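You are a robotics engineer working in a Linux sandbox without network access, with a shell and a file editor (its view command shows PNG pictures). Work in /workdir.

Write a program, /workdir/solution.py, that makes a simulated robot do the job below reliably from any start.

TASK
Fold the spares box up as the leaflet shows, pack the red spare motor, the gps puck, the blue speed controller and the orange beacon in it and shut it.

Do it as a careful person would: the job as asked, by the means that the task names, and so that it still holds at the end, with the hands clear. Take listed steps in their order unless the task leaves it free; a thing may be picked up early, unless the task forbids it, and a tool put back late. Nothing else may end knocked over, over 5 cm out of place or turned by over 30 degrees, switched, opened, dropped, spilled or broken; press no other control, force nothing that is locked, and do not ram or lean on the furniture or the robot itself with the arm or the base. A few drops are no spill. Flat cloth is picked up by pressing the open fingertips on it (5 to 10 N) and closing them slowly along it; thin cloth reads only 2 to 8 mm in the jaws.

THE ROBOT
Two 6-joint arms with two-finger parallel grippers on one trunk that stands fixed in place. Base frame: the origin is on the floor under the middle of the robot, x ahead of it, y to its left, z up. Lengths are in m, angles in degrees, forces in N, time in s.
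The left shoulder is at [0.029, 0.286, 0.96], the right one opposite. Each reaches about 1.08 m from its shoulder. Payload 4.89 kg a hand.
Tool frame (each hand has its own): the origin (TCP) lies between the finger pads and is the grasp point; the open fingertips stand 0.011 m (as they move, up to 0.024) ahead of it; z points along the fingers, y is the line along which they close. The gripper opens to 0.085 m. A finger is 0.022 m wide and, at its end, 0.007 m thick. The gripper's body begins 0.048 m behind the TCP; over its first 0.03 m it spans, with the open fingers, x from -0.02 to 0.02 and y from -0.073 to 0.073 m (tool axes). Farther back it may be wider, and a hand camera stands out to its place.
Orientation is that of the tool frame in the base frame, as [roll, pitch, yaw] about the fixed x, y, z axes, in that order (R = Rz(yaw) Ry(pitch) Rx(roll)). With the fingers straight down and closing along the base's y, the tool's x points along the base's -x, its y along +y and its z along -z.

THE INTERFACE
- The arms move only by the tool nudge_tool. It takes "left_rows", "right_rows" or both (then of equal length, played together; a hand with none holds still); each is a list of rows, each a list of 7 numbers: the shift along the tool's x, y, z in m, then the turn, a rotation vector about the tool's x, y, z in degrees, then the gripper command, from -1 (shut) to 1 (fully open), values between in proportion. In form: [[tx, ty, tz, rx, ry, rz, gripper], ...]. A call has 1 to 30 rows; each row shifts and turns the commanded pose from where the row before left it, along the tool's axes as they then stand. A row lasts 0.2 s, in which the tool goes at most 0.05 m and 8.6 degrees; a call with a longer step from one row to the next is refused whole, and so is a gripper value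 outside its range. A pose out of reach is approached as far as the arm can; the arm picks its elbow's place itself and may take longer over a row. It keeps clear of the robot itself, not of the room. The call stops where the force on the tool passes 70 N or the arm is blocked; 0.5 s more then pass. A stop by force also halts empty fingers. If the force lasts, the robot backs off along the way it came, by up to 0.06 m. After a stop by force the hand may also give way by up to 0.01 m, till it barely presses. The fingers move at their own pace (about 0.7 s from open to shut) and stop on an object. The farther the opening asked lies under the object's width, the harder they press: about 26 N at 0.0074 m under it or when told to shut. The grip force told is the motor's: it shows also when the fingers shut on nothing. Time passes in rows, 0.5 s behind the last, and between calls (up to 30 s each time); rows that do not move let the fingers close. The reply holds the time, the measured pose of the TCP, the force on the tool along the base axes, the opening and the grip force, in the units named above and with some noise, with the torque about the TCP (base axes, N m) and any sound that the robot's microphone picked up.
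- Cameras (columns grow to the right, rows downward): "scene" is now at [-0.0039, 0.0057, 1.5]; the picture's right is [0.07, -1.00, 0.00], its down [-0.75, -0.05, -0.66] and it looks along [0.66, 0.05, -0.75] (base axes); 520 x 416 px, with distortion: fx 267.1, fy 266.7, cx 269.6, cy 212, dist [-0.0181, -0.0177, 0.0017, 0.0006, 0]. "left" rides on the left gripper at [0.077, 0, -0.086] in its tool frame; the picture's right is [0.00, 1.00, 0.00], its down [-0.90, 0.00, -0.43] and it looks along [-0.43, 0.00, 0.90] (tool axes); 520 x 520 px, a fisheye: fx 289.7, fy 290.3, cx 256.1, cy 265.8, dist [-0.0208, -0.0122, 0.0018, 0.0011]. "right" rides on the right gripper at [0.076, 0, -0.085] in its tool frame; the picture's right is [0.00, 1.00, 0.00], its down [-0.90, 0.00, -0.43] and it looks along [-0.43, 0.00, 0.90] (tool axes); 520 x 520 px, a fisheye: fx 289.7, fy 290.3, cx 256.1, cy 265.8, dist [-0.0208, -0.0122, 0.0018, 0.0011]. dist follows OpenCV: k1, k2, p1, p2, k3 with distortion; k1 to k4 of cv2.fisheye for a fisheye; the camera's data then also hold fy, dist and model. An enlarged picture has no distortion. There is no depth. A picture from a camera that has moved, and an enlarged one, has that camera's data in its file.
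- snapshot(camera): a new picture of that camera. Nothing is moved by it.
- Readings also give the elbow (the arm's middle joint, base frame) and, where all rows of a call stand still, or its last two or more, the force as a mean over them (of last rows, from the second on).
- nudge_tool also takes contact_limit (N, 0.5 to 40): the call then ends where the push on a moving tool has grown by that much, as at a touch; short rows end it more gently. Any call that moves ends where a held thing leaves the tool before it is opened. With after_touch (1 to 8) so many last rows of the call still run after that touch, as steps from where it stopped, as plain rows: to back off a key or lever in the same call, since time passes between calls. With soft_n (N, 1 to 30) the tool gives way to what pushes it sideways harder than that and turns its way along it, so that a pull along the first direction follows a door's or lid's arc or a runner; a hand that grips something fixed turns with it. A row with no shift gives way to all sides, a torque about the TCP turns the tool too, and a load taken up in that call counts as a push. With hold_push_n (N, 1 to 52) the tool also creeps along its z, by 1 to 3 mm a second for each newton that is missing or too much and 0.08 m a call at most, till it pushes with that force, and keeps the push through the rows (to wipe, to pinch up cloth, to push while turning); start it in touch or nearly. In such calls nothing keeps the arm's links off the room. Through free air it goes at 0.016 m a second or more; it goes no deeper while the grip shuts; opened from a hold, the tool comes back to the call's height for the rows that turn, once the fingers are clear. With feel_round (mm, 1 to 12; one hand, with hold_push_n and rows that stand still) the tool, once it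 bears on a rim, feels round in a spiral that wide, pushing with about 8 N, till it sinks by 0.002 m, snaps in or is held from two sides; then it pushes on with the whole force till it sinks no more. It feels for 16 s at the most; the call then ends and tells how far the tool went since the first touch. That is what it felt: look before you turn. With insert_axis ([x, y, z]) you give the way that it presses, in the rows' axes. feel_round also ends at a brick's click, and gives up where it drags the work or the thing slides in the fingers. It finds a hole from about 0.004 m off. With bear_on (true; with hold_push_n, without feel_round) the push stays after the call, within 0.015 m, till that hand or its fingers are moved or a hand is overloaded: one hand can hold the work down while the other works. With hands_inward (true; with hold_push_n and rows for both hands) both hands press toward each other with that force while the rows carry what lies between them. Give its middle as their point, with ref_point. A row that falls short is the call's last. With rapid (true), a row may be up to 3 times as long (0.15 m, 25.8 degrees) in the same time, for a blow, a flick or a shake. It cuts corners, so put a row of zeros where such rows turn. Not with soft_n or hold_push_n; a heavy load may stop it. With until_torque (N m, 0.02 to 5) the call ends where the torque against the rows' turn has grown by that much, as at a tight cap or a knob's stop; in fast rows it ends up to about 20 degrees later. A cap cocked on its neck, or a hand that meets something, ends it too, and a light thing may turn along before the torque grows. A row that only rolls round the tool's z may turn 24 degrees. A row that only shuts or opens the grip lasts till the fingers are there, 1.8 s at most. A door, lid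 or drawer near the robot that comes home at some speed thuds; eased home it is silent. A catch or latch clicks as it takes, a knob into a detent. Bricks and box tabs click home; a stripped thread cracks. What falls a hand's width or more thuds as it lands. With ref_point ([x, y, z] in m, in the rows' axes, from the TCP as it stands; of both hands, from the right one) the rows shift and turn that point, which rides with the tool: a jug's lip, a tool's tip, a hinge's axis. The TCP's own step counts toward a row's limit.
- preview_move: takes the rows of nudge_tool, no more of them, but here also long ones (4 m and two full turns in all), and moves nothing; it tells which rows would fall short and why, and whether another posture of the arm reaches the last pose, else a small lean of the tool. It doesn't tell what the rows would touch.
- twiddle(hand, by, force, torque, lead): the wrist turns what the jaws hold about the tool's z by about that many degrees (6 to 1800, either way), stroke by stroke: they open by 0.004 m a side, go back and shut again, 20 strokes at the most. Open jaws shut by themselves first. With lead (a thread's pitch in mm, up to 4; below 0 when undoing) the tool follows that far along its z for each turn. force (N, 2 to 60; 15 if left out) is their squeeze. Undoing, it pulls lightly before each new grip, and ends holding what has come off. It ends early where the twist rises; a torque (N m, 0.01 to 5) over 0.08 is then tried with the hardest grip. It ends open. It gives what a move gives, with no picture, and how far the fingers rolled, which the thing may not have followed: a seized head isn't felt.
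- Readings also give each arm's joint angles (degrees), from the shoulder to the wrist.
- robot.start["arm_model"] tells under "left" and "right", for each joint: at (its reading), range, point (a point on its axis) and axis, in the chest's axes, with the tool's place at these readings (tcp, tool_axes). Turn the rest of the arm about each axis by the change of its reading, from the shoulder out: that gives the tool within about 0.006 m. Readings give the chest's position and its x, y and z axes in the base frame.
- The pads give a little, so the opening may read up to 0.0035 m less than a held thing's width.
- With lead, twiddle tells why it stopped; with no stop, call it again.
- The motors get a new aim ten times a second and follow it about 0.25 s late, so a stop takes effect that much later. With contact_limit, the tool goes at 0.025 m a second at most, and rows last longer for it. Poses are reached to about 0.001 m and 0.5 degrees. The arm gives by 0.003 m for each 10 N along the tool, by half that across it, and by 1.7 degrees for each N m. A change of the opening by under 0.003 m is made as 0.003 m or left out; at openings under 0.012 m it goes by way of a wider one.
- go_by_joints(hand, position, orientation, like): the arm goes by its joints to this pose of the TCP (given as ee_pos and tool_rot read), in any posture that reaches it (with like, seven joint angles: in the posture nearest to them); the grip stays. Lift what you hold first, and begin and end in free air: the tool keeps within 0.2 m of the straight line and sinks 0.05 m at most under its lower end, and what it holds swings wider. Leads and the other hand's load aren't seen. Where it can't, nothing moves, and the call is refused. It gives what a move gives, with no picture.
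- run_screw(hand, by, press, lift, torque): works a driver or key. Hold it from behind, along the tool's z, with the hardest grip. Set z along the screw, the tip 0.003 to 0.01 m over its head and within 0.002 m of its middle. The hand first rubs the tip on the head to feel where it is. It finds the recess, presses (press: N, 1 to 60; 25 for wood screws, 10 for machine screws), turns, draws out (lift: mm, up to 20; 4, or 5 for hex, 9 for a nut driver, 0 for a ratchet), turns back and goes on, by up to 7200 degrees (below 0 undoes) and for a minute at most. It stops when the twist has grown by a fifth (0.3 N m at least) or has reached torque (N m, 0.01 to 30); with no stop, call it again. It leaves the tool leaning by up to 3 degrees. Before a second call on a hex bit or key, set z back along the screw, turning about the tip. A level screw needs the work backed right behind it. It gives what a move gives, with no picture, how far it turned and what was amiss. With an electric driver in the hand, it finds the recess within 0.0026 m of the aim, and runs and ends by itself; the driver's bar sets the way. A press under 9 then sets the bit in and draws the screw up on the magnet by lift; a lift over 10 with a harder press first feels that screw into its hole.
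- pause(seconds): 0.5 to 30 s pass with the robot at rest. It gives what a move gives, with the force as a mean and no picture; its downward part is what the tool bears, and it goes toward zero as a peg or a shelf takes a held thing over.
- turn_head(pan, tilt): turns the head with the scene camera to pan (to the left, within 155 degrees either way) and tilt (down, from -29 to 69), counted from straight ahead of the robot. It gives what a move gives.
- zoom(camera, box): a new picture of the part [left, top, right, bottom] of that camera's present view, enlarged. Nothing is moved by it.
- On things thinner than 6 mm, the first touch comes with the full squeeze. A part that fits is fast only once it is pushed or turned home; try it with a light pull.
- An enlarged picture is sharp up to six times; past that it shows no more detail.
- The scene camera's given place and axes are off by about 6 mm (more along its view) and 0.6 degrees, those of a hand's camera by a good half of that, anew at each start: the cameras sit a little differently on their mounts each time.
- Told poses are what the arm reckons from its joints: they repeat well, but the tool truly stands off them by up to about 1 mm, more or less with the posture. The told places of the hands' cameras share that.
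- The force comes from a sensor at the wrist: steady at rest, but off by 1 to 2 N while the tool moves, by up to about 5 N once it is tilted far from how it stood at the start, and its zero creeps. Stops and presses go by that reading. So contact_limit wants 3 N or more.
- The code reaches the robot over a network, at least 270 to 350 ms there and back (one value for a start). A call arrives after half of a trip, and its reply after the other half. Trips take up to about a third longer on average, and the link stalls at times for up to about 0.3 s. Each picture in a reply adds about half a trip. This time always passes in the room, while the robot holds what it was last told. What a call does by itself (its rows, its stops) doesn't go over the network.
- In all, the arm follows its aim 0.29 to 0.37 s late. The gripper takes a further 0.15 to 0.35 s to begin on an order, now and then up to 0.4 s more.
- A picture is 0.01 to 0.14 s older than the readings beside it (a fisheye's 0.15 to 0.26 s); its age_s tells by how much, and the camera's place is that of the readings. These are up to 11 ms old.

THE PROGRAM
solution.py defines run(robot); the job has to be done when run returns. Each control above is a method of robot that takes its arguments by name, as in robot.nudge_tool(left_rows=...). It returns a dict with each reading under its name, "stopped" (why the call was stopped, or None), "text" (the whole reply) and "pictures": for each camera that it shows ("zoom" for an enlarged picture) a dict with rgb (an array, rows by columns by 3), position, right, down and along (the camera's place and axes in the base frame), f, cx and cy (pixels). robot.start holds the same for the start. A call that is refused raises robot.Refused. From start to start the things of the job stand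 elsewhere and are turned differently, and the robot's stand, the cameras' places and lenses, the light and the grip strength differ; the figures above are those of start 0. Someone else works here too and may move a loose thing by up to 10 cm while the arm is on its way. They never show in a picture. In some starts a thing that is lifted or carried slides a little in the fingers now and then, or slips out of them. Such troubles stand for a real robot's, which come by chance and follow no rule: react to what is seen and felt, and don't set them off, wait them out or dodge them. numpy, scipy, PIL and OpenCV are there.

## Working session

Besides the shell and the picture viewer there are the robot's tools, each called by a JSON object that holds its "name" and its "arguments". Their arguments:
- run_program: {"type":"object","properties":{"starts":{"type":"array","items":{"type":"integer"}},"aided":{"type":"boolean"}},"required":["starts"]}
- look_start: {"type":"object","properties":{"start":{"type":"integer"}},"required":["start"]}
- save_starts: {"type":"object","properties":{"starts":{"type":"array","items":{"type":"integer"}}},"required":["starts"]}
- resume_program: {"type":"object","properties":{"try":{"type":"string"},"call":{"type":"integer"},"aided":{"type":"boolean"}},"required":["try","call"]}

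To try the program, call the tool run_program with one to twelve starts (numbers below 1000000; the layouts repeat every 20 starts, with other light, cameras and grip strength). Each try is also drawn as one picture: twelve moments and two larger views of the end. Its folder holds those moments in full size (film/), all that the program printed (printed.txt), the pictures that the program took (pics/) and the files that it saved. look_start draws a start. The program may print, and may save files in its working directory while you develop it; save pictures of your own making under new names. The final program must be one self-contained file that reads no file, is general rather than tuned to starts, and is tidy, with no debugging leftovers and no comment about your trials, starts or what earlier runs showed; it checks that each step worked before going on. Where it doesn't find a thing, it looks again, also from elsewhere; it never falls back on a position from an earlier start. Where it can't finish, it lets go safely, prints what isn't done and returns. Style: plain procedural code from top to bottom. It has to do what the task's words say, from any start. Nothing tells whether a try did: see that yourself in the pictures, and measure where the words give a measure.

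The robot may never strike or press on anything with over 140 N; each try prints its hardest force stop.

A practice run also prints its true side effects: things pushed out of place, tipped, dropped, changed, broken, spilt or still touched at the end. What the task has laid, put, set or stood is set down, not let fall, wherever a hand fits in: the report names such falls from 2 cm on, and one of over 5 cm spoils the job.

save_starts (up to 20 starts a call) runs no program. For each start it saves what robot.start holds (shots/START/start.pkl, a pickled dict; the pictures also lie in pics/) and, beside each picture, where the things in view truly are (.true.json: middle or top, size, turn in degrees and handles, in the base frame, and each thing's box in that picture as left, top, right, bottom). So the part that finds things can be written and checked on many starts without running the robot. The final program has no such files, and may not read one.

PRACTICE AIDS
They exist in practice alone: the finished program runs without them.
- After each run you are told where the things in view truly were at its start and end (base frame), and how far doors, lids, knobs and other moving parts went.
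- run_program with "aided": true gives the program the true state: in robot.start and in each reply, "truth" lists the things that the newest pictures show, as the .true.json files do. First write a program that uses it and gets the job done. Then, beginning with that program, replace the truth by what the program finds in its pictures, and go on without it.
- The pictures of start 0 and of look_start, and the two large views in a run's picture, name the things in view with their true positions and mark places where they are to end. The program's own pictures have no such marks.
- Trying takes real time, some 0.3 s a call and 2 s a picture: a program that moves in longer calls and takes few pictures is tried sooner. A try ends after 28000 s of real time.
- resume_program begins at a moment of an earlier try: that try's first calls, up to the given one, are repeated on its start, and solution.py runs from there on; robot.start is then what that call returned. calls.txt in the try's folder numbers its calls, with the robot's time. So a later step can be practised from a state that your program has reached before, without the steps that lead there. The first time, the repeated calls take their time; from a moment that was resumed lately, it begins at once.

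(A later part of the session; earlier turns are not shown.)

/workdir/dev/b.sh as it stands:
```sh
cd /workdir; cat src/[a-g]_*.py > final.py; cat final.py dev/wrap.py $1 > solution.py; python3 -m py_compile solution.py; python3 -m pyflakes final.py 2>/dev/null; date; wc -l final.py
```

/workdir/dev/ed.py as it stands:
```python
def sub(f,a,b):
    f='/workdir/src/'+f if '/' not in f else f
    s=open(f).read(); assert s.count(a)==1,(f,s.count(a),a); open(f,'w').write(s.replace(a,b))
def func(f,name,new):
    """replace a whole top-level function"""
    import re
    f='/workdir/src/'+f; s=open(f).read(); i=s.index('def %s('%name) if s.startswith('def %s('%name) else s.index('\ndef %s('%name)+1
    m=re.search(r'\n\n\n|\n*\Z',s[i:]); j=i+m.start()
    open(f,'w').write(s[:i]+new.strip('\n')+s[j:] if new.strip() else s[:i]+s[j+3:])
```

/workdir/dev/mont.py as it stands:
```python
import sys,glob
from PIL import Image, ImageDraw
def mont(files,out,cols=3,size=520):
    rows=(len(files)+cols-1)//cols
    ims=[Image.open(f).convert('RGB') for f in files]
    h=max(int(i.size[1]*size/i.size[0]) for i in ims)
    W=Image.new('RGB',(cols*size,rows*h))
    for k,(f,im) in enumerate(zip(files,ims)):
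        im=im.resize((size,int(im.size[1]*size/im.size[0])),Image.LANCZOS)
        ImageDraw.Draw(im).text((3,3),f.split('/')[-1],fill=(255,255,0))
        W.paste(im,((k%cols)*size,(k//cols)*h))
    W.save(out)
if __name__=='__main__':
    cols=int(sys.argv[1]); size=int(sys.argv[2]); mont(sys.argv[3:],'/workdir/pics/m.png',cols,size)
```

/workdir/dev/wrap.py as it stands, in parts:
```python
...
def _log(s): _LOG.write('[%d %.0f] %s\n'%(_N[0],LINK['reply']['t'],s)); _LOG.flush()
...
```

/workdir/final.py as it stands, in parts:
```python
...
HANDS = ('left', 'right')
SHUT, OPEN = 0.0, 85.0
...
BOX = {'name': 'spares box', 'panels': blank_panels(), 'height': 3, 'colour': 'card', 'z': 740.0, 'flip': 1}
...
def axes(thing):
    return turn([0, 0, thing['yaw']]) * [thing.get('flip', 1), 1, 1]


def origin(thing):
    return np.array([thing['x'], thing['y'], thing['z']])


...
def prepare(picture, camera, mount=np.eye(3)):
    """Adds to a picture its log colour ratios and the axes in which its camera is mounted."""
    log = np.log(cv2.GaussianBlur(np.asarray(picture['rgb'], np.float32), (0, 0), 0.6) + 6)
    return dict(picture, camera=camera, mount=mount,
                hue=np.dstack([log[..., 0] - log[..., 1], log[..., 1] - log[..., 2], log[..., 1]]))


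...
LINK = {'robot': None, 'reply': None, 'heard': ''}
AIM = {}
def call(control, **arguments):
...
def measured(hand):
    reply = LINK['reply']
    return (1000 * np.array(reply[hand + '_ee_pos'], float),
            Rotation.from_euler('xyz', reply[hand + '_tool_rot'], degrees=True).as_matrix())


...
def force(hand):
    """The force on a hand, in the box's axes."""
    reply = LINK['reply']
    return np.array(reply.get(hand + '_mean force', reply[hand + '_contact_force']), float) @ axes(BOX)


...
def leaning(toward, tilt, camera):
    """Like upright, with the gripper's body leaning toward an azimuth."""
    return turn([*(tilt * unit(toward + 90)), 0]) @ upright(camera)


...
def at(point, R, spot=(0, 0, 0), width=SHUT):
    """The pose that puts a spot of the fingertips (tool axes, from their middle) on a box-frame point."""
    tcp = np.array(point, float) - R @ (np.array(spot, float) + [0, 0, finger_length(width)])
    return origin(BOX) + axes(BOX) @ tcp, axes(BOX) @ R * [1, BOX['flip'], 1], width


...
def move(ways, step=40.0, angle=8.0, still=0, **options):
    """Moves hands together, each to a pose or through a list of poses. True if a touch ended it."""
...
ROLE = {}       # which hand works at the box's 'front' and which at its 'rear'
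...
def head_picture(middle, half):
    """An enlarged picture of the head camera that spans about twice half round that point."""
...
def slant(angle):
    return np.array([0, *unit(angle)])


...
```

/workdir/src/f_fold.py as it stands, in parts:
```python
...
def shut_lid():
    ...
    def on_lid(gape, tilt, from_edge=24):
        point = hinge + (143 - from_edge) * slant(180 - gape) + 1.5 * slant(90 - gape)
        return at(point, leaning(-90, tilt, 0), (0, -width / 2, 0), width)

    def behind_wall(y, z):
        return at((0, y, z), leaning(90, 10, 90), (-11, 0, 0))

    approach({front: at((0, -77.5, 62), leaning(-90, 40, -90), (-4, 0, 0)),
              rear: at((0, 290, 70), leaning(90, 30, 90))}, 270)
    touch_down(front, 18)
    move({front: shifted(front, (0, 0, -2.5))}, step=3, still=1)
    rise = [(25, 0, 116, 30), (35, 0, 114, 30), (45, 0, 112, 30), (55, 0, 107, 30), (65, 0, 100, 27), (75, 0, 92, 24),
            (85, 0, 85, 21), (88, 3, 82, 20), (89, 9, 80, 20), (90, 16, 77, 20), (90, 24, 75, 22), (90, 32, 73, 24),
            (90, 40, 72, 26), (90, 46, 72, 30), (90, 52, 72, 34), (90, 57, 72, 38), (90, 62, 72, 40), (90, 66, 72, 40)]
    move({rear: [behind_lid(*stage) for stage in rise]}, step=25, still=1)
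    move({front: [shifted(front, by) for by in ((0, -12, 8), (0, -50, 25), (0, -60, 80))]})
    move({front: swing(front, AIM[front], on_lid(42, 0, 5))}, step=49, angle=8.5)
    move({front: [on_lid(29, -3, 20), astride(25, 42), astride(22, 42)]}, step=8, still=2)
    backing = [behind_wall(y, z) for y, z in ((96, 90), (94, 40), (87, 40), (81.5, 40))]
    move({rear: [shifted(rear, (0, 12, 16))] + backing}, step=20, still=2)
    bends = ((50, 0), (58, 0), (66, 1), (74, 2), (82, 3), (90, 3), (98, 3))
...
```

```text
truly, at the start (base frame, m): spares box middle [0.498, 0.089, 0.741], turned -166.0 degrees; red spare motor middle [0.705, -0.241, 0.751], turned 53.0 degrees; spares box inside top [0.499, 0.088, 0.743], turned -166.0 degrees; gps puck middle [0.762, -0.132, 0.749], turned -42.0 degrees; blue speed controller middle [0.546, 0.338, 0.748], turned 80.0 degrees; orange beacon middle [0.667, 0.279, 0.749], turned -153.0 degrees; spares box lid flap middle [0.569, -0.191, 0.741], turned to 0.0 degrees (shut 90.0, open 0.0); spares box lid middle [0.546, -0.102, 0.741], turned to 0.0 degrees (shut 90.0, open 0.0); spares box right lid wing middle [0.445, -0.131, 0.741], turned to 0.0 degrees (shut 90.0, open 0.0); spares box left front ear middle [0.586, 0.217, 0.741], turned to -0.0 degrees (shut 90.0, open 0.0); spares box inner wall middle [0.46, 0.241, 0.741], turned to -0.0 degrees (shut 90.0, open 0.0); spares box left lid wing middle [0.65, -0.079, 0.741], turned to 0.0 degrees (shut 90.0, open 0.0); spares box wall top middle [0.467, 0.214, 0.741], turned to -0.0 degrees (shut 90.0, open 0.0); spares box back wall middle [0.523, -0.009, 0.741], turned to -0.0 degrees (shut 90.0, open 0.0); spares box front wall middle [0.474, 0.187, 0.741], turned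 to -0.0 degrees (shut 90.0, open 0.0); spares box right back ear middle [0.41, -0.037, 0.741], turned to 0.0 degrees (shut 90.0, open 0.0)
truly, at the end (base frame, m): spares box middle [0.52, 0.072, 0.741], turned -179.0 degrees; spares box inside top [0.52, 0.071, 0.743], turned -179.0 degrees; spares box wall top middle [0.519, 0.146, 0.791], turned to 88.0 degrees (shut 90.0, open 0.0); spares box front wall middle [0.519, 0.149, 0.766], turned to 89.4 degrees (shut 90.0, open 0.0); spares box inner wall middle [0.519, 0.142, 0.767], turned to 91.2 degrees (shut 90.0, open 0.0); spares box lid flap middle [0.519, 0.138, 0.768], turned to 86.3 degrees (shut 90.0, open 0.0); spares box lid middle [0.52, 0.065, 0.789], turned to 93.4 degrees (shut 90.0, open 0.0); spares box right side middle [0.429, 0.071, 0.766], turned to 89.7 degrees (shut 90.0, open 0.0); spares box right lid wing middle [0.437, 0.067, 0.771], turned to 101.3 degrees (shut 90.0, open 0.0); orange push-on propeller middle [0.557, 0.725, 0.761], turned 0.0 degrees; spares box left side middle [0.612, 0.074, 0.766], turned to 89.7 degrees (shut 90.0, open 0.0); green push-on propeller middle [0.607, 0.725, 0.761], turned 0.0 degrees
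truly, parts that move: spares box lid flap turns from 90 (shut) to 0 (open) degrees: 0 at the start, 0 to 99.9 on the way, 86.3 at the end; spares box lid turns from 90 (shut) to 0 (open) degrees: 0 at the start, -0.1 to 93.4 on the way, 93.4 at the end; spares box right lid wing turns from 90 (shut) to 0 (open) degrees: 0 at the start, 0 to 171.2 on the way, 101.3 at the end; spares box left front ear turns from 90 (shut) to 0 (open) degrees: -0 at the start, -28.8 to 148.8 on the way, 89.6 at the end; spares box inner wall turns from 90 (shut) to 0 (open) degrees: -0 at the start, -0 to 108.7 on the way, 91.2 at the end; spares box left lid wing turns from 90 (shut) to 0 (open) degrees: 0 at the start, 0 to 169.5 on the way, 100.3 at the end; spares box wall top turns from 90 (shut) to 0 (open) degrees: -0 at the start, -0 to 98.8 on the way, 88 at the end; spares box back wall turns from 90 (shut) to 0 (open) degrees: -0 at the start, -0.7 to 90.5 on the way, 87.5 at the end
While packing: the grip missed the red spare motor.

start 118: the program ran to its end; ended at 913 s after 406 calls; force stops 0; side effects: none; picture: runs/046_start118/film.png
truly, at the start (base frame, m): spares box middle [0.47, -0.013, 0.741], turned 156.0 degrees; red spare motor middle [0.388, -0.366, 0.751], turned -54.0 degrees; spares box inside top [0.469, -0.014, 0.743], turned 156.0 degrees; gps puck middle [0.576, -0.315, 0.749], turned 17.0 degrees; blue speed controller middle [0.61, 0.181, 0.748], turned 76.0 degrees; orange beacon middle [0.388, 0.194, 0.749], turned -146.0 degrees; spares box inner wall middle [0.533, 0.13, 0.741], turned to -0.0 degrees (shut 90.0, open 0.0); spares box wall top middle [0.522, 0.105, 0.741], turned to -0.0 degrees (shut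 90.0, open 0.0); spares box left lid wing middle [0.485, -0.239, 0.741], turned to 0.0 degrees (shut 90.0, open 0.0); spares box front wall middle [0.511, 0.08, 0.741], turned to -0.0 degrees (shut 90.0, open 0.0); spares box left back ear middle [0.535, -0.152, 0.741], turned to 0.0 degrees (shut 90.0, open 0.0); spares box right front ear middle [0.405, 0.128, 0.741], turned to -0.0 degrees (shut 90.0, open 0.0); spares box left front ear middle [0.617, 0.034, 0.741], turned to -0.0 degrees (shut 90.0, open 0.0); spares box lid middle [0.39, -0.193, 0.741], turned to -0.0 degrees (shut 90.0, open 0.0); spares box left side middle [0.576, -0.06, 0.741], turned to 0.0 degrees (shut 90.0, open 0.0); spares box lid flap middle [0.352, -0.277, 0.741], turned to 0.0 degrees (shut 90.0, open 0.0)
truly, at the end (base frame, m): spares box middle [0.507, 0.034, 0.741], turned 180.0 degrees; orange push-on propeller middle [0.507, 0.575, 0.761], turned 0.0 degrees; green push-on propeller middle [0.557, 0.575, 0.761], turned 0.0 degrees; green push-on propeller middle [0.607, 0.575, 0.761], turned 0.0 degrees; orange push-on propeller middle [0.657, 0.575, 0.761], turned 0.0 degrees; spares box wall top middle [0.507, 0.108, 0.791], turned to 88.0 degrees (shut 90.0, open 0.0); propeller board middle [0.647, 0.575, 0.754], turned -90.0 degrees; gold thumb nut middle [0.712, 0.515, 0.759], turned 90.0 degrees; spares box front wall middle [0.507, 0.111, 0.766], turned to 89.4 degrees (shut 90.0, open 0.0); spares box inner wall middle [0.507, 0.104, 0.767], turned to 91.1 degrees (shut 90.0, open 0.0); spares box lid flap middle [0.507, 0.099, 0.769], turned to 86.8 degrees (shut 90.0, open 0.0); gps mast middle [0.777, 0.517, 0.79], turned 90.0 degrees; gold thumb nut middle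 [0.712, 0.573, 0.759], turned 90.0 degrees; spares box back wall middle [0.506, -0.044, 0.766], turned to 87.5 degrees (shut 90.0, open 0.0); spares box lid middle [0.507, 0.027, 0.79], turned to 92.9 degrees (shut 90.0, open 0.0); spares box right side middle [0.415, 0.035, 0.766], turned to 89.4 degrees (shut 90.0, open 0.0)
truly, parts that move: spares box inner wall turns from 90 (shut) to 0 (open) degrees: -0 at the start, -0 to 108.6 on the way, 91.1 at the end; spares box wall top turns from 90 (shut) to 0 (open) degrees: -0 at the start, -0 to 98.9 on the way, 88 at the end; spares box left lid wing turns from 90 (shut) to 0 (open) degrees: 0 at the start, 0 to 170.3 on the way, 100.8 at the end; spares box front wall turns from 90 (shut) to 0 (open) degrees: -0 at the start, -0.2 to 90.7 on the way, 89.4 at the end; spares box left back ear turns from 90 (shut) to 0 (open) degrees: 0 at the start, -27.9 to 149.9 on the way, 89.4 at the end; spares box right front ear turns from 90 (shut) to 0 (open) degrees: -0 at the start, -27.9 to 151 on the way, 89.6 at the end; spares box left front ear turns from 90 (shut) to 0 (open) degrees: -0 at the start, -27.9 to 149.1 on the way, 89.6 at the end; spares box lid turns from 90 (shut) to 0 (open) degrees: -0 at the start, -0.1 to 92.9 on the way, 92.9 at the end

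start 119: the program ran to its end; ended at 754 s after 351 calls; force stops 0; side effects: none; picture: runs/046_start119/film.png
truly, at the start (base frame, m): spares box middle [0.555, 0.049, 0.741], turned 159.0 degrees; red spare motor middle [0.76, -0.301, 0.751], turned 37.0 degrees; spares box inside top [0.554, 0.048, 0.743], turned 159.0 degrees; gps puck middle [0.498, -0.318, 0.749], turned 129.0 degrees; blue speed controller middle [0.767, 0.253, 0.748], turned -25.0 degrees; orange beacon middle [0.664, 0.276, 0.749], turned 19.0 degrees; spares box left lid wing middle [0.58, -0.176, 0.741], turned to 0.0 degrees (shut 90.0, open 0.0); spares box left back ear middle [0.626, -0.087, 0.741], turned to 0.0 degrees (shut 90.0, open 0.0); spares box lid middle [0.483, -0.134, 0.741], turned to -0.0 degrees (shut 90.0, open 0.0); spares box inner wall middle [0.612, 0.195, 0.741], turned to -0.0 degrees (shut 90.0, open 0.0); spares box lid flap middle [0.45, -0.22, 0.741], turned to 0.0 degrees (shut 90.0, open 0.0); gps mast middle [0.877, 0.617, 0.79], turned 90.0 degrees; spares box back wall middle [0.518, -0.045, 0.741], turned to -0.0 degrees (shut 90.0, open 0.0); spares box wall top middle [0.602, 0.17, 0.741], turned to -0.0 degrees (shut 90.0, open 0.0); gold thumb nut middle [0.812, 0.615, 0.759], turned 90.0 degrees; spares box left side middle [0.663, 0.007, 0.741], turned to 0.0 degrees (shut 90.0, open 0.0)
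truly, at the end (base frame, m): spares box middle [0.574, 0.056, 0.741], turned 179.0 degrees; spares box inside top [0.574, 0.054, 0.743], turned 179.0 degrees; spares box wall top middle [0.575, 0.129, 0.791], turned to 86.6 degrees (shut 90.0, open 0.0); spares box front wall middle [0.575, 0.133, 0.766], turned to 89.4 degrees (shut 90.0, open 0.0); spares box inner wall middle [0.575, 0.125, 0.767], turned to 92.6 degrees (shut 90.0, open 0.0); spares box lid flap middle [0.575, 0.121, 0.768], turned to 86.4 degrees (shut 90.0, open 0.0); orange push-on propeller middle [0.607, 0.675, 0.761], turned 0.0 degrees; spares box right side middle [0.483, 0.057, 0.766], turned to 89.4 degrees (shut 90.0, open 0.0); spares box right lid wing middle [0.491, 0.052, 0.771], turned to 100.0 degrees (shut 90.0, open 0.0); green push-on propeller middle [0.657, 0.675, 0.761], turned 0.0 degrees; spares box lid middle [0.574, 0.049, 0.789], turned to 93.3 degrees (shut 90.0, open 0.0)
truly, parts that move: spares box left lid wing turns from 90 (shut) to 0 (open) degrees: 0 at the start, 0 to 170.6 on the way, 100.7 at the end; spares box left back ear turns from 90 (shut) to 0 (open) degrees: 0 at the start, -26 to 150.3 on the way, 89.4 at the end; spares box lid turns from 90 (shut) to 0 (open) degrees: -0 at the start, -0.1 to 93.3 on the way, 93.3 at the end; spares box inner wall turns from 90 (shut) to 0 (open) degrees: -0 at the start, -0 to 108.7 on the way, 92.6 at the end; spares box lid flap turns from 90 (shut) to 0 (open) degrees: 0 at the start, 0 to 94 on the way, 86.4 at the end; spares box back wall turns from 90 (shut) to 0 (open) degrees: -0 at the start, -0.7 to 90.5 on the way, 87.5 at the end; spares box wall top turns from 90 (shut) to 0 (open) degrees: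 -0 at the start, -0 to 98.5 on the way, 86.6 at the end; spares box left side turns from 90 (shut) to 0 (open) degrees: 0 at the start, 0 to 145.5 on the way, 89.4 at the end
```

```bash
cd /workdir; grep -n -i "stop\|limit" runs/046_start108/calls.txt | cut -c1-160 | tail -5; tail -48 runs/046_start108/calls.txt | cut -c1-90 | head -30; ls runs/046_start108 runs/046_start108/film; ls runs/046_start108/pics/*.png | tail -12
```

```text
338 740.5 s zoom
339 744.9 s nudge_tool
340 745.3 s snapshot
341 746.7 s nudge_tool
342 748.2 s nudge_tool
343 750.4 s nudge_tool
344 753.1 s nudge_tool
345 758.2 s nudge_tool
346 760.6 s nudge_tool
347 762.8 s nudge_tool
348 764.4 s nudge_tool
349 769.1 s nudge_tool
350 769.4 s zoom
351 769.9 s snapshot
352 772.5 s nudge_tool
353 772.9 s zoom
354 775.5 s nudge_tool
355 778.1 s nudge_tool
356 779.7 s nudge_tool
357 783.6 s nudge_tool
358 787.0 s nudge_tool
359 787.4 s zoom
360 787.9 s snapshot
361 788.4 s snapshot
362 789.1 s zoom
363 792.2 s nudge_tool
364 792.6 s zoom
365 795.2 s nudge_tool
366 797.9 s nudge_tool
367 799.3 s nudge_tool
runs/046_start108:
calls.txt
film
film.png
pics
printed.txt
solution.py

runs/046_start108/film:
00_0s.png
01_37s.png
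02_63s.png
03_101s.png
04_150s.png
05_215s.png
06_272s.png
07_374s.png
08_520s.png
09_680s.png
10_761s.png
11_852s.png
runs/046_start108/pics/389_left.png
runs/046_start108/pics/400_zoom.png
runs/046_start108/pics/401_right.png
runs/046_start108/pics/403_zoom.png
runs/046_start108/pics/409_zoom.png
runs/046_start108/pics/410_left.png
runs/046_start108/pics/411_right.png
runs/046_start108/pics/412_zoom.png
runs/046_start108/pics/414_zoom.png
runs/046_start108/pics/433_zoom.png
runs/046_start108/pics/434_left.png
runs/046_start108/pics/435_right.png
```

```bash
cd /workdir; ls runs/046_start115/pics/*.png | tail -10 | tr '\n' ' '; python3 dev/mont.py 3 400 runs/046_start108/pics/403_zoom.png runs/046_start108/pics/409_zoom.png runs/046_start108/pics/411_right.png $(ls runs/046_start115/pics/*.png | tail -9 | sed -n '1p;2p;3p')
```

```text
runs/046_start115/pics/440_zoom.png runs/046_start115/pics/441_left.png runs/046_start115/pics/443_zoom.png runs/046_start115/pics/449_zoom.png runs/046_start115/pics/450_left.png runs/046_start115/pics/451_right.png runs/046_start115/pics/453_zoom.png runs/046_start115/pics/473_zoom.png runs/046_start115/pics/474_left.png runs/046_start115/pics/475_right.png 
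```

View /workdir/pics/m.png

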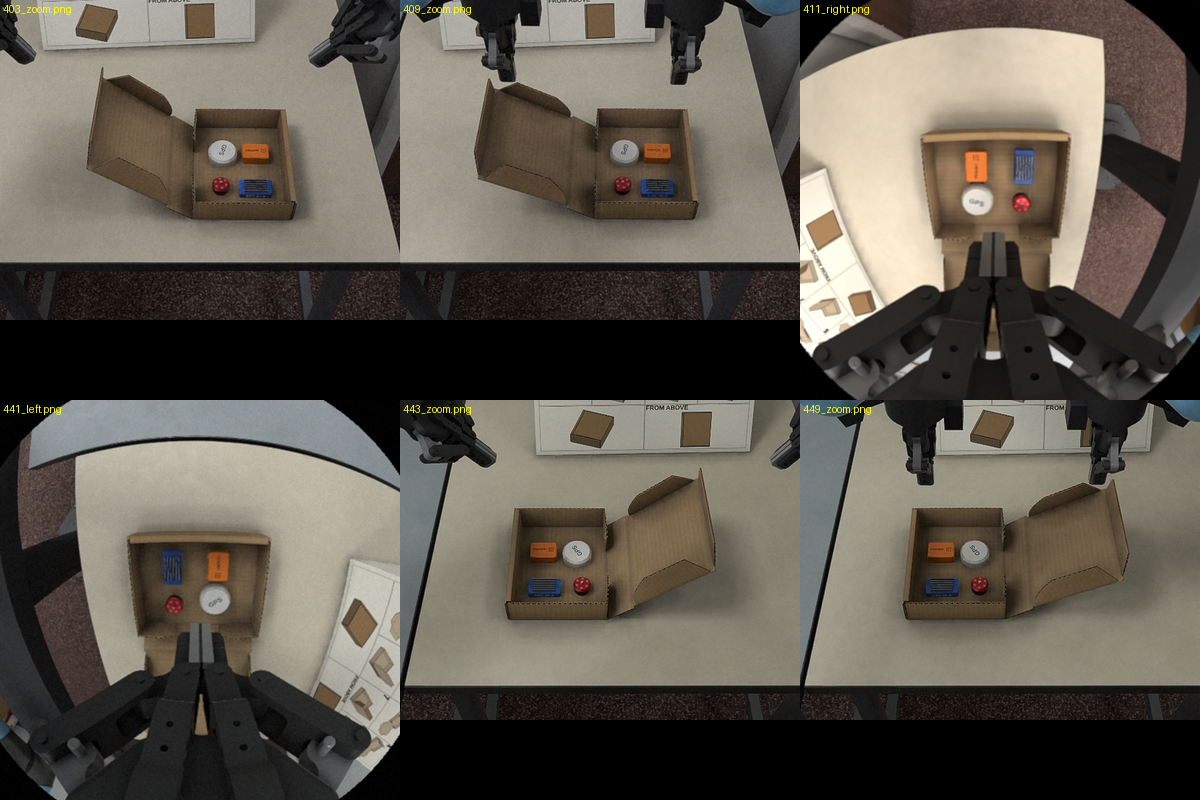

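```bash
cd /workdir; cat > /tmp/x2.py <<'E'
def _run(robot):
    LINK.update(robot=robot,reply=robot.start)
    AIM.update({h:(*measured(h),SHUT) for h in HANDS})
    BOX.update(x=522.,y=-74.,yaw=-1.,z=740.,flip=-1); ROLE.update(front='right',rear='left')
    rear='left'
    LINK['scene']=prepare(call('snapshot',camera='scene')['pictures']['scene'],'scene')
    AIM[rear]=at((0,290,70),leaning(90,30,90))
    def behind_lid(back, lid, r, tilt):
        off = 1.5 + 11 * abs(np.sin(np.radians(tilt + back + lid)))
        point = np.array([0, 76.6, 1.5]) + 49 * slant(back) + r * slant(back + lid) + off * slant(back + lid - 90)
        return at(point, leaning(90, tilt, 90))
    rise = [(25, 0, 116, 30), (35, 0, 114, 30), (40,0,113,30), (45, 0, 112, 30), (50,0,109.5,30),(55, 0, 107, 30), (60,0,103.5,28.5),(65, 0, 100, 27), (70,0,96,25.5),(75, 0, 92, 24),(80,0,88.5,22.5),
            (85, 0, 85, 21), (88, 3, 82, 20), (89, 9, 80, 20)]
    for st in rise:
        move({rear:behind_lid(*st)},step=15,still=2)
        head_picture(origin(BOX)+axes(BOX)@[0,100,110],230)
        T=_TRUTH['now']; _log('%s back %s lid %s flap %s'%(st,*[T.get(k,{}).get('now') for k in ('back wall','lid','lid flap')]))
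        if np.linalg.norm(force('right'))>45: break
E
sh dev/b.sh /tmp/x2.py
```

```text
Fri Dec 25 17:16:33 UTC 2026
1385 final.py
```

{"name": "resume_program", "arguments": {"try": "046_start108", "call": 356, "aided": true}}

```text
start 108: the program ran to its end; ended at 811 s after 29 calls; force stops 0; side effects: spares box front is still touched; spares box lid is still touched; picture: runs/047_start108/film.png
truly, at the start (base frame, m): spares box middle [0.569, 0.116, 0.741], turned 8.0 degrees; red spare motor middle [0.592, -0.108, 0.751], turned -3.0 degrees; spares box inside top [0.569, 0.118, 0.743], turned 8.0 degrees; gps puck middle [0.759, -0.135, 0.749], turned 88.0 degrees; blue speed controller middle [0.745, 0.323, 0.748], turned -34.0 degrees; orange beacon middle [0.756, 0.101, 0.749], turned -1.0 degrees; spares box right lid wing middle [0.647, 0.329, 0.741], turned to 0.0 degrees (shut 90.0, open 0.0); spares box lid flap middle [0.53, 0.402, 0.741], turned to 0.0 degrees (shut 90.0, open 0.0); spares box lid middle [0.543, 0.311, 0.741], turned to 0.0 degrees (shut 90.0, open 0.0); spares box right back ear middle [0.671, 0.232, 0.741], turned to 0.0 degrees (shut 90.0, open 0.0); spares box back wall middle [0.556, 0.216, 0.741], turned to 0.0 degrees (shut 90.0, open 0.0); spares box left lid wing middle [0.437, 0.3, 0.741], turned to 0.0 degrees (shut 90.0, open 0.0); spares box right side middle [0.685, 0.132, 0.741], turned to 0.0 degrees (shut 90.0, open 0.0); spares box left back ear middle [0.441, 0.2, 0.741], turned to 0.0 degrees (shut 90.0, open 0.0); light switch rocker middle [1.036, -0.3, 1.193], turned to 7.0 degrees (shut -7.0, open 7.0); spares box inner wall middle [0.591, -0.039, 0.741], turned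 to 0.0 degrees (shut 90.0, open 0.0)
truly, at the end (base frame, m): spares box middle [0.521, -0.071, 0.741], turned 0.0 degrees; red spare motor middle [0.483, -0.039, 0.754], turned 71.0 degrees; spares box inside top [0.521, -0.07, 0.743], turned 0.0 degrees; gps puck middle [0.549, -0.043, 0.752], turned 162.0 degrees; blue speed controller middle [0.481, -0.094, 0.751], turned -91.0 degrees; orange beacon middle [0.548, -0.098, 0.752], turned -92.0 degrees; spares box wall top middle [0.52, -0.145, 0.791], turned to 87.2 degrees (shut 90.0, open 0.0); spares box lid middle [0.521, -0.004, 0.862], turned to 6.7 degrees (shut 90.0, open 0.0); spares box front wall middle [0.52, -0.148, 0.766], turned to 89.7 degrees (shut 90.0, open 0.0); spares box inner wall middle [0.52, -0.141, 0.767], turned to 92.0 degrees (shut 90.0, open 0.0); spares box lid flap middle [0.521, -0.032, 0.94], turned to 58.9 degrees (shut 90.0, open 0.0); spares box right front ear middle [0.583, -0.145, 0.766], turned to 89.6 degrees (shut 90.0, open 0.0); spares box left front ear middle [0.458, -0.144, 0.766], turned to 89.6 degrees (shut 90.0, open 0.0); spares box left lid wing middle [0.438, -0.022, 0.862], turned to 101.6 degrees (shut 90.0, open 0.0); spares box right lid wing middle [0.604, -0.023, 0.862], turned to 102.2 degrees (shut 90.0, open 0.0); spares box back wall middle [0.522, 0.005, 0.766], turned to 90.5 degrees (shut 90.0, open 0.0)
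truly, parts that move: spares box right lid wing turns from 90 (shut) to 0 (open) degrees: 0 at the start, 0 to 171.8 on the way, 102.2 at the end; spares box lid flap turns from 90 (shut) to 0 (open) degrees: 0 at the start, 0 to 101.6 on the way, 58.9 at the end; spares box lid turns from 90 (shut) to 0 (open) degrees: 0 at the start, -23.9 to 6.7 on the way, 6.7 at the end; spares box right back ear turns from 90 (shut) to 0 (open) degrees: 0 at the start, -30.3 to 150.7 on the way, 86.9 at the end; spares box back wall turns from 90 (shut) to 0 (open) degrees: 0 at the start, -0.6 to 90.5 on the way, 90.5 at the end; spares box left lid wing turns from 90 (shut) to 0 (open) degrees: 0 at the start, 0 to 170.6 on the way, 101.6 at the end; spares box right side turns from 90 (shut) to 0 (open) degrees: 0 at the start, 0 to 147.4 on the way, 89.7 at the end; spares box left back ear turns from 90 (shut) to 0 (open) degrees: 0 at the start, -27.9 to 151.9 on the way, 86.8 at the end
end t 810.6
```

```bash
cd /workdir; cut -c1-130 runs/047_start108/log.txt | sed 's/^\[[0-9 ]*\] //' | paste - - ; P=(runs/047_start108/pics/*zoom.png); N=${#P[@]}; python3 dev/mont.py 3 400 ${P[N-12]} ${P[N-10]} ${P[N-8]} ${P[N-7]} ${P[N-6]} ${P[N-4]}
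```

```text
run:1464 |l 1.0,232.6,60.6 e 1.1,2.0,-1.0 F -1.4,-1.4,-1.1 w0 |r F -1.6,-2.7,3.3	(25, 0, 116, 30) back None lid 0.3 flap 59.1
run:1464 |l 1.5,219.1,84.9 e 1.5,2.4,-0.6 F -1.2,-1.3,-0.8 w0 |r F -1.6,-2.7,3.3	(35, 0, 114, 30) back None lid 0.3 flap 59.1
run:1464 |l 1.6,210.4,95.7 e 1.7,2.1,-0.8 F -1.3,-0.9,-1.0 w0 |r F -1.7,-2.7,3.1	(40, 0, 113, 30) back None lid 0.3 flap 59.1
run:1464 |l 1.4,201.1,106.2 e 1.4,2.1,-0.5 F -1.3,-0.9,-1.0 w0 |r F -1.6,-2.8,3.1	(45, 0, 112, 30) back None lid 0.3 flap 59.1
run:1464 |l 1.8,190.1,113.9 e 1.8,2.2,-1.0 F -1.3,-1.0,-1.0 w0 |r F -1.7,-2.7,3.0	(50, 0, 109.5, 30) back None lid 0.7 flap 59.1
run:1464 |l 1.6,178.5,121.2 e 1.6,2.2,-0.9 F -1.5,-0.5,-0.6 w0 |r F -1.7,-2.9,3.0	(55, 0, 107, 30) back None lid 1.6 flap 59.1
run:1464 |l 1.6,167.4,128.4 e 1.6,3.8,1.0 F -2.6,2.3,3.9 w0 |r F -1.8,-2.9,2.9	(60, 0, 103.5, 28.5) back None lid 2.5 flap 59.1
run:1464 |l 1.1,155.9,134.6 e 1.2,4.9,3.4 F -1.3,6.2,9.3 w0 |r F -1.8,-3.7,2.6	(65, 0, 100, 27) back None lid -2.9 flap 59.1
run:1464 |l 0.8,143.1,139.2 e 1.0,5.2,5.7 F -0.5,7.4,14.9 w0 |r F -2.0,-3.8,2.4	(70, 0, 96, 25.5) back None lid -13.5 flap 59.1
run:1464 |l 0.5,130.4,141.3 e 0.6,5.5,6.7 F 0.4,7.8,17.8 w0 |r F -2.1,-5.0,2.2	(75, 0, 92, 24) back None lid -23.9 flap 59.1
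run:1464 |l 2.2,115.1,133.4 e 2.3,2.4,-1.3 F -1.3,0.2,-0.1 w0 |r F -1.3,-3.8,3.0	(80, 0, 88.5, 22.5) back 81.7 lid -2.7 flap 59.0
run:1464 |l 1.7,103.1,132.9 e 1.7,2.8,-1.0 F -1.3,-0.3,-0.6 w0 |r F -1.4,-3.8,2.9	(85, 0, 85, 21) back 86.3 lid -2.2 flap 58.9
run:1464 |l 2.3,91.1,131.8 e 2.4,2.4,-0.9 F -1.4,0.1,-0.6 w0 |r F -1.5,-3.7,2.9	(88, 3, 82, 20) back 90.5 lid -0.7 flap 58.9
run:1464 |l 2.3,80.2,129.7 e 2.3,2.7,-1.6 F -1.3,0.4,-0.5 w0 |r F -1.6,-3.7,2.8	(89, 9, 80, 20) back 90.5 lid 6.7 flap 58.9
```

View /workdir/pics/m.png

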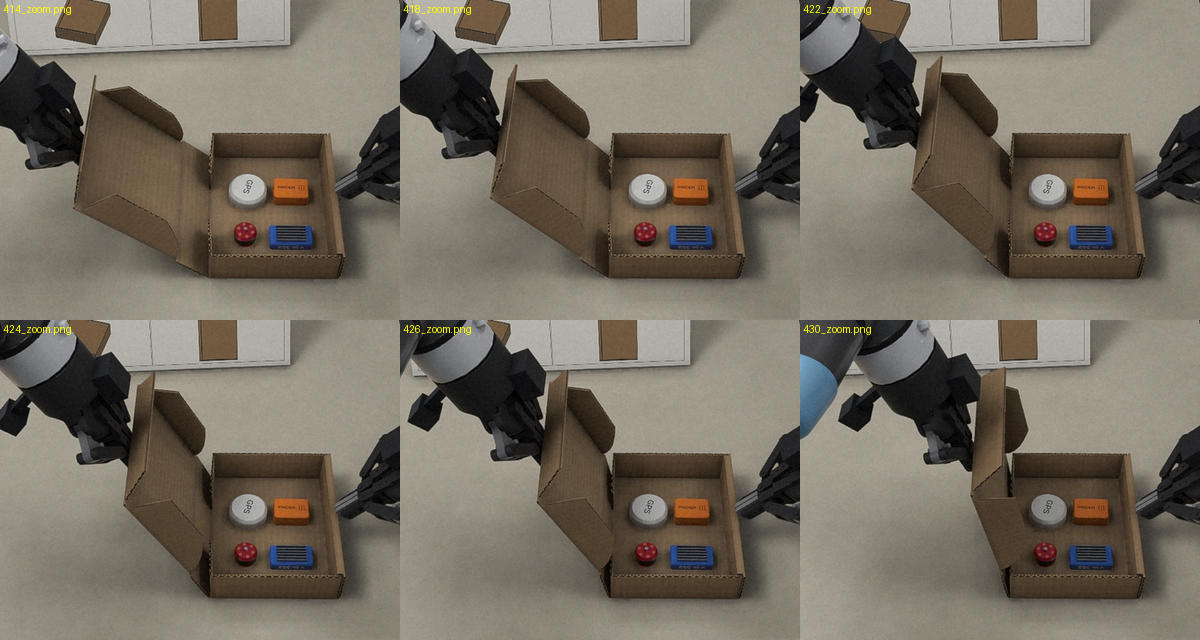

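```bash
cd /workdir; python3 - <<'E'
import sys; sys.path.insert(0,'dev')
from ed import *
sub('f_fold.py',"rear: at((0, 290, 70), leaning(90, 30, 90))}, 270)","rear: at((0, 290, 70), leaning(90, 45, 90))}, 270)")
sub('f_fold.py','''    rise = [(25, 0, 116, 30), (35, 0, 114, 30), (45, 0, 112, 30), (55, 0, 107, 30), (65, 0, 100, 27), (75, 0, 92, 24),
            (85, 0, 85, 21), (88, 3, 82, 20), (89, 9, 80, 20), (90, 16, 77, 20),''','''    # The hand leans well back from the lid, whose edge would otherwise catch in the fingers' links.
    rise = [(25, 0, 118, 45), (35, 0, 118, 45), (45, 0, 118, 45), (55, 0, 117, 45), (65, 0, 110, 42), (75, 0, 99, 35),
            (85, 0, 87, 28), (88, 3, 83, 25), (89, 9, 80, 22), (90, 16, 77, 20),''')
s=open('/tmp/x2.py').read()
i=s.index("    rise = "); j=s.index("    for st in rise")
s=s[:i]+'''    move({rear:at((0,290,70),leaning(90,45,90))})
    rise=[(25, 0, 118, 45), (35, 0, 118, 45), (45, 0, 118, 45),(50,0,117.5,45), (55, 0, 117, 45),(60,0,113.5,43.5), (65, 0, 110, 42),(70,0,104.5,38.5), (75, 0, 99, 35),(80,0,93,31.5),(85, 0, 87, 28), (88, 3, 83, 25), (89, 9, 80, 22), (90, 16, 77, 20)]
'''+s[j:]
open('/tmp/x2.py','w').write(s)
E
sh dev/b.sh /tmp/x2.py; grep -n "zoom\|snapshot\|pause" runs/046_start115/calls.txt | sed -n '14,50p' | cut -d: -f2 | tr '\n' ';'; ls runs/046_start115/pics/*.png | sed -n '17,55p' | xargs -n1 basename | tr '\n' ' '
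```

```text
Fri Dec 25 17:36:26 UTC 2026
1386 final.py
34 62.7 s zoom;39 72.5 s zoom;40 73.0 s zoom;42 75.6 s zoom;47 85.5 s zoom;48 86.0 s zoom;50 88.5 s zoom;55 97.8 s zoom;56 98.3 s zoom;58 100.6 s zoom;63 109.1 s zoom;64 109.7 s zoom;66 111.8 s zoom;71 119.5 s zoom;72 120.0 s zoom;74 125.1 s snapshot;75 125.6 s snapshot;77 130.1 s snapshot;78 130.8 s snapshot;79 131.3 s zoom;81 135.9 s zoom;91 165.3 s pause;94 173.3 s zoom;95 173.8 s snapshot;96 174.3 s snapshot;98 179.4 s zoom;100 182.5 s zoom;101 183.0 s zoom;103 187.0 s zoom;114 217.2 s pause;117 225.2 s zoom;118 225.8 s snapshot;119 226.3 s snapshot;121 231.4 s zoom;131 259.9 s pause;134 270.0 s zoom;135 270.5 s snapshot;044_zoom.png 050_zoom.png 051_zoom.png 054_zoom.png 060_zoom.png 061_zoom.png 064_zoom.png 070_zoom.png 071_zoom.png 073_zoom.png 080_zoom.png 081_zoom.png 083_zoom.png 089_zoom.png 091_zoom.png 093_left.png 094_right.png 097_left.png 098_right.png 099_zoom.png 101_zoom.png 118_zoom.png 119_left.png 120_right.png 123_zoom.png 125_zoom.png 126_zoom.png 128_zoom.png 145_zoom.png 146_left.png 147_right.png 150_zoom.png 165_zoom.png 166_left.png 167_right.png 170_zoom.png 186_zoom.png 187_left.png 188_right.png 
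```

{"name": "resume_program", "arguments": {"try": "046_start108", "call": 356, "aided": true}}

```text
start 108: the program ran to its end; ended at 814 s after 30 calls; force stops 0; side effects: spares box front is still touched; spares box lid is still touched; picture: runs/048_start108/film.png
truly, at the start (base frame, m): spares box middle [0.569, 0.116, 0.741], turned 8.0 degrees; red spare motor middle [0.592, -0.108, 0.751], turned -3.0 degrees; spares box inside top [0.569, 0.118, 0.743], turned 8.0 degrees; gps puck middle [0.759, -0.135, 0.749], turned 88.0 degrees; blue speed controller middle [0.745, 0.323, 0.748], turned -34.0 degrees; orange beacon middle [0.756, 0.101, 0.749], turned -1.0 degrees; spares box right lid wing middle [0.647, 0.329, 0.741], turned to 0.0 degrees (shut 90.0, open 0.0); spares box lid flap middle [0.53, 0.402, 0.741], turned to 0.0 degrees (shut 90.0, open 0.0); spares box lid middle [0.543, 0.311, 0.741], turned to 0.0 degrees (shut 90.0, open 0.0); spares box right back ear middle [0.671, 0.232, 0.741], turned to 0.0 degrees (shut 90.0, open 0.0); spares box back wall middle [0.556, 0.216, 0.741], turned to 0.0 degrees (shut 90.0, open 0.0); spares box left lid wing middle [0.437, 0.3, 0.741], turned to 0.0 degrees (shut 90.0, open 0.0); spares box right side middle [0.685, 0.132, 0.741], turned to 0.0 degrees (shut 90.0, open 0.0); spares box left back ear middle [0.441, 0.2, 0.741], turned to 0.0 degrees (shut 90.0, open 0.0); light switch rocker middle [1.036, -0.3, 1.193], turned to 7.0 degrees (shut -7.0, open 7.0); spares box inner wall middle [0.591, -0.039, 0.741], turned to 0.0 degrees (shut 90.0, open 0.0)
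truly, at the end (base frame, m): spares box middle [0.521, -0.071, 0.741], turned 0.0 degrees; red spare motor middle [0.484, -0.038, 0.754], turned 71.0 degrees; spares box inside top [0.521, -0.069, 0.743], turned 0.0 degrees; gps puck middle [0.55, -0.043, 0.752], turned 162.0 degrees; blue speed controller middle [0.481, -0.094, 0.751], turned -91.0 degrees; orange beacon middle [0.548, -0.098, 0.752], turned -92.0 degrees; spares box wall top middle [0.52, -0.145, 0.791], turned to 87.1 degrees (shut 90.0, open 0.0); spares box lid middle [0.521, -0.015, 0.859], turned to 15.8 degrees (shut 90.0, open 0.0); spares box front wall middle [0.52, -0.148, 0.766], turned to 89.4 degrees (shut 90.0, open 0.0); spares box inner wall middle [0.521, -0.141, 0.767], turned to 92.0 degrees (shut 90.0, open 0.0); spares box lid flap middle [0.521, -0.055, 0.933], turned to 59.0 degrees (shut 90.0, open 0.0); spares box left lid wing middle [0.438, -0.033, 0.857], turned to 101.6 degrees (shut 90.0, open 0.0); spares box right lid wing middle [0.604, -0.034, 0.857], turned to 102.2 degrees (shut 90.0, open 0.0); spares box back wall middle [0.522, 0.005, 0.766], turned to 90.5 degrees (shut 90.0, open 0.0); spares box left back ear middle [0.457, 0.003, 0.766], turned to 90.1 degrees (shut 90.0, open 0.0); spares box right back ear middle [0.586, 0.002, 0.766], turned to 90.1 degrees (shut 90.0, open 0.0)
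truly, parts that move: spares box right lid wing turns from 90 (shut) to 0 (open) degrees: 0 at the start, 0 to 102.3 on the way, 102.2 at the end; spares box lid flap turns from 90 (shut) to 0 (open) degrees: 0 at the start, 0 to 59.1 on the way, 59 at the end; spares box lid turns from 90 (shut) to 0 (open) degrees: 0 at the start, 0 to 15.8 on the way, 15.8 at the end; spares box right back ear turns from 90 (shut) to 0 (open) degrees: 0 at the start, 0 to 90.1 on the way, 90.1 at the end; spares box back wall turns from 90 (shut) to 0 (open) degrees: 0 at the start, 0 to 90.5 on the way, 90.5 at the end; spares box left lid wing turns from 90 (shut) to 0 (open) degrees: 0 at the start, 0 to 101.6 on the way, 101.6 at the end; spares box right side turns from 90 (shut) to 0 (open) degrees: 0 at the start, 0 to 89.7 on the way, 89.6 at the end; spares box left back ear turns from 90 (shut) to 0 (open) degrees: 0 at the start, 0 to 90.1 on the way, 90.1 at the end
end t 812.9
```

```bash
cd /workdir; ls; ls runs | tail -20; cat runs/048_start108/log.txt | tail -60
```

```text
__pycache__
dev
final.py
pics
runs
shots
solution.py
src
start0
044_start27
044_start29
044_start30
044_start32
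044_start33
045_start22
046_start100
046_start101
046_start104
046_start108
046_start111
046_start113
046_start114
046_start115
046_start116
046_start117
046_start118
046_start119
047_start108
048_start108
[2 782] run:1465 |l 0.7,292.0,69.5 e 0.7,2.0,-0.5 F -1.7,-2.2,-0.9 w0 |r F -1.6,-3.3,3.0
[3 784] run:1465 |l 1.5,235.3,60.6 e 1.5,2.3,-0.7 F -1.9,-1.9,-0.9 w0 |r F -1.6,-2.8,3.0
[4 784] (25, 0, 118, 45) back 41.3 lid 0.3 flap 59.1
[5 786] run:1465 |l 1.6,222.8,86.3 e 1.6,2.3,-0.8 F -1.7,-1.7,-0.9 w0 |r F -1.6,-2.9,3.0
[6 786] (35, 0, 118, 45) back 41.3 lid 0.3 flap 59.1
[7 788] run:1465 |l 1.2,205.8,109.5 e 1.2,2.2,-1.2 F -1.7,-1.9,-1.1 w0 |r F -1.7,-2.9,2.9
[8 788] (45, 0, 118, 45) back 44.6 lid 0.3 flap 59.1
[9 791] run:1465 |l 1.7,195.4,120.0 e 1.7,2.2,-1.0 F -1.5,-1.5,-0.8 w0 |r F -1.7,-2.8,2.9
[10 791] (50, 0, 117.5, 45) back 49.8 lid 0.4 flap 59.1
[11 793] run:1465 |l 1.6,184.1,129.8 e 1.6,2.1,-0.6 F -1.7,-1.5,-1.1 w0 |r F -1.7,-2.9,2.9
[12 793] (55, 0, 117, 45) back 54.4 lid 1.0 flap 59.0
[13 795] run:1465 |l 2.2,170.3,135.5 e 2.2,1.9,-0.6 F -2.0,-1.4,-0.9 w0 |r F -1.7,-2.9,2.9
[14 795] (60, 0, 113.5, 43.5) back 59.0 lid 1.8 flap 59.0
[15 797] run:1465 |l 2.0,157.0,139.3 e 1.9,2.3,-1.2 F -2.0,-1.3,-1.3 w0 |r F -1.7,-2.9,2.8
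[16 797] (65, 0, 110, 42) back 63.5 lid 2.4 flap 59.0
[17 800] run:1465 |l 2.1,142.3,141.0 e 2.0,1.9,-0.6 F -1.9,-1.1,-1.1 w0 |r F -1.8,-2.8,2.8
[18 800] (70, 0, 104.5, 38.5) back 68.3 lid 3.0 flap 59.0
[19 802] run:1465 |l 1.8,128.2,140.8 e 1.8,1.9,-0.6 F -1.8,-0.6,-1.0 w0 |r F -1.8,-2.9,2.7
[20 802] (75, 0, 99, 35) back 72.9 lid 3.6 flap 59.0
[21 804] run:1465 |l 1.5,115.2,138.1 e 1.4,2.3,-1.2 F -1.8,-0.3,-0.8 w0 |r F -1.8,-3.1,2.7
[22 804] (80, 0, 93, 31.5) back 77.5 lid 4.3 flap 59.0
[23 806] run:1465 |l 2.5,102.4,134.7 e 2.5,2.4,-1.3 F -1.7,-0.6,-0.9 w0 |r F -1.8,-3.0,2.6
[24 806] (85, 0, 87, 28) back 82.1 lid 4.9 flap 59.0
[25 808] run:1465 |l 2.0,90.5,132.5 e 2.0,2.3,-1.2 F -1.5,-0.2,-0.6 w0 |r F -1.9,-2.8,2.6
[26 808] (88, 3, 83, 25) back 86.9 lid 5.3 flap 59.0
[27 811] run:1465 |l 1.5,79.4,130.1 e 1.6,2.1,-1.1 F -1.1,0.4,-0.7 w0 |r F -1.9,-3.1,2.5
[28 811] (89, 9, 80, 22) back 90.5 lid 7.5 flap 59.0
[29 813] run:1465 |l 2.0,68.0,126.4 e 2.1,2.6,-1.0 F -1.9,1.3,0.2 w0 |r F -1.9,-3.2,2.6
[30 813] (90, 16, 77, 20) back 90.5 lid 15.8 flap 59.0
```

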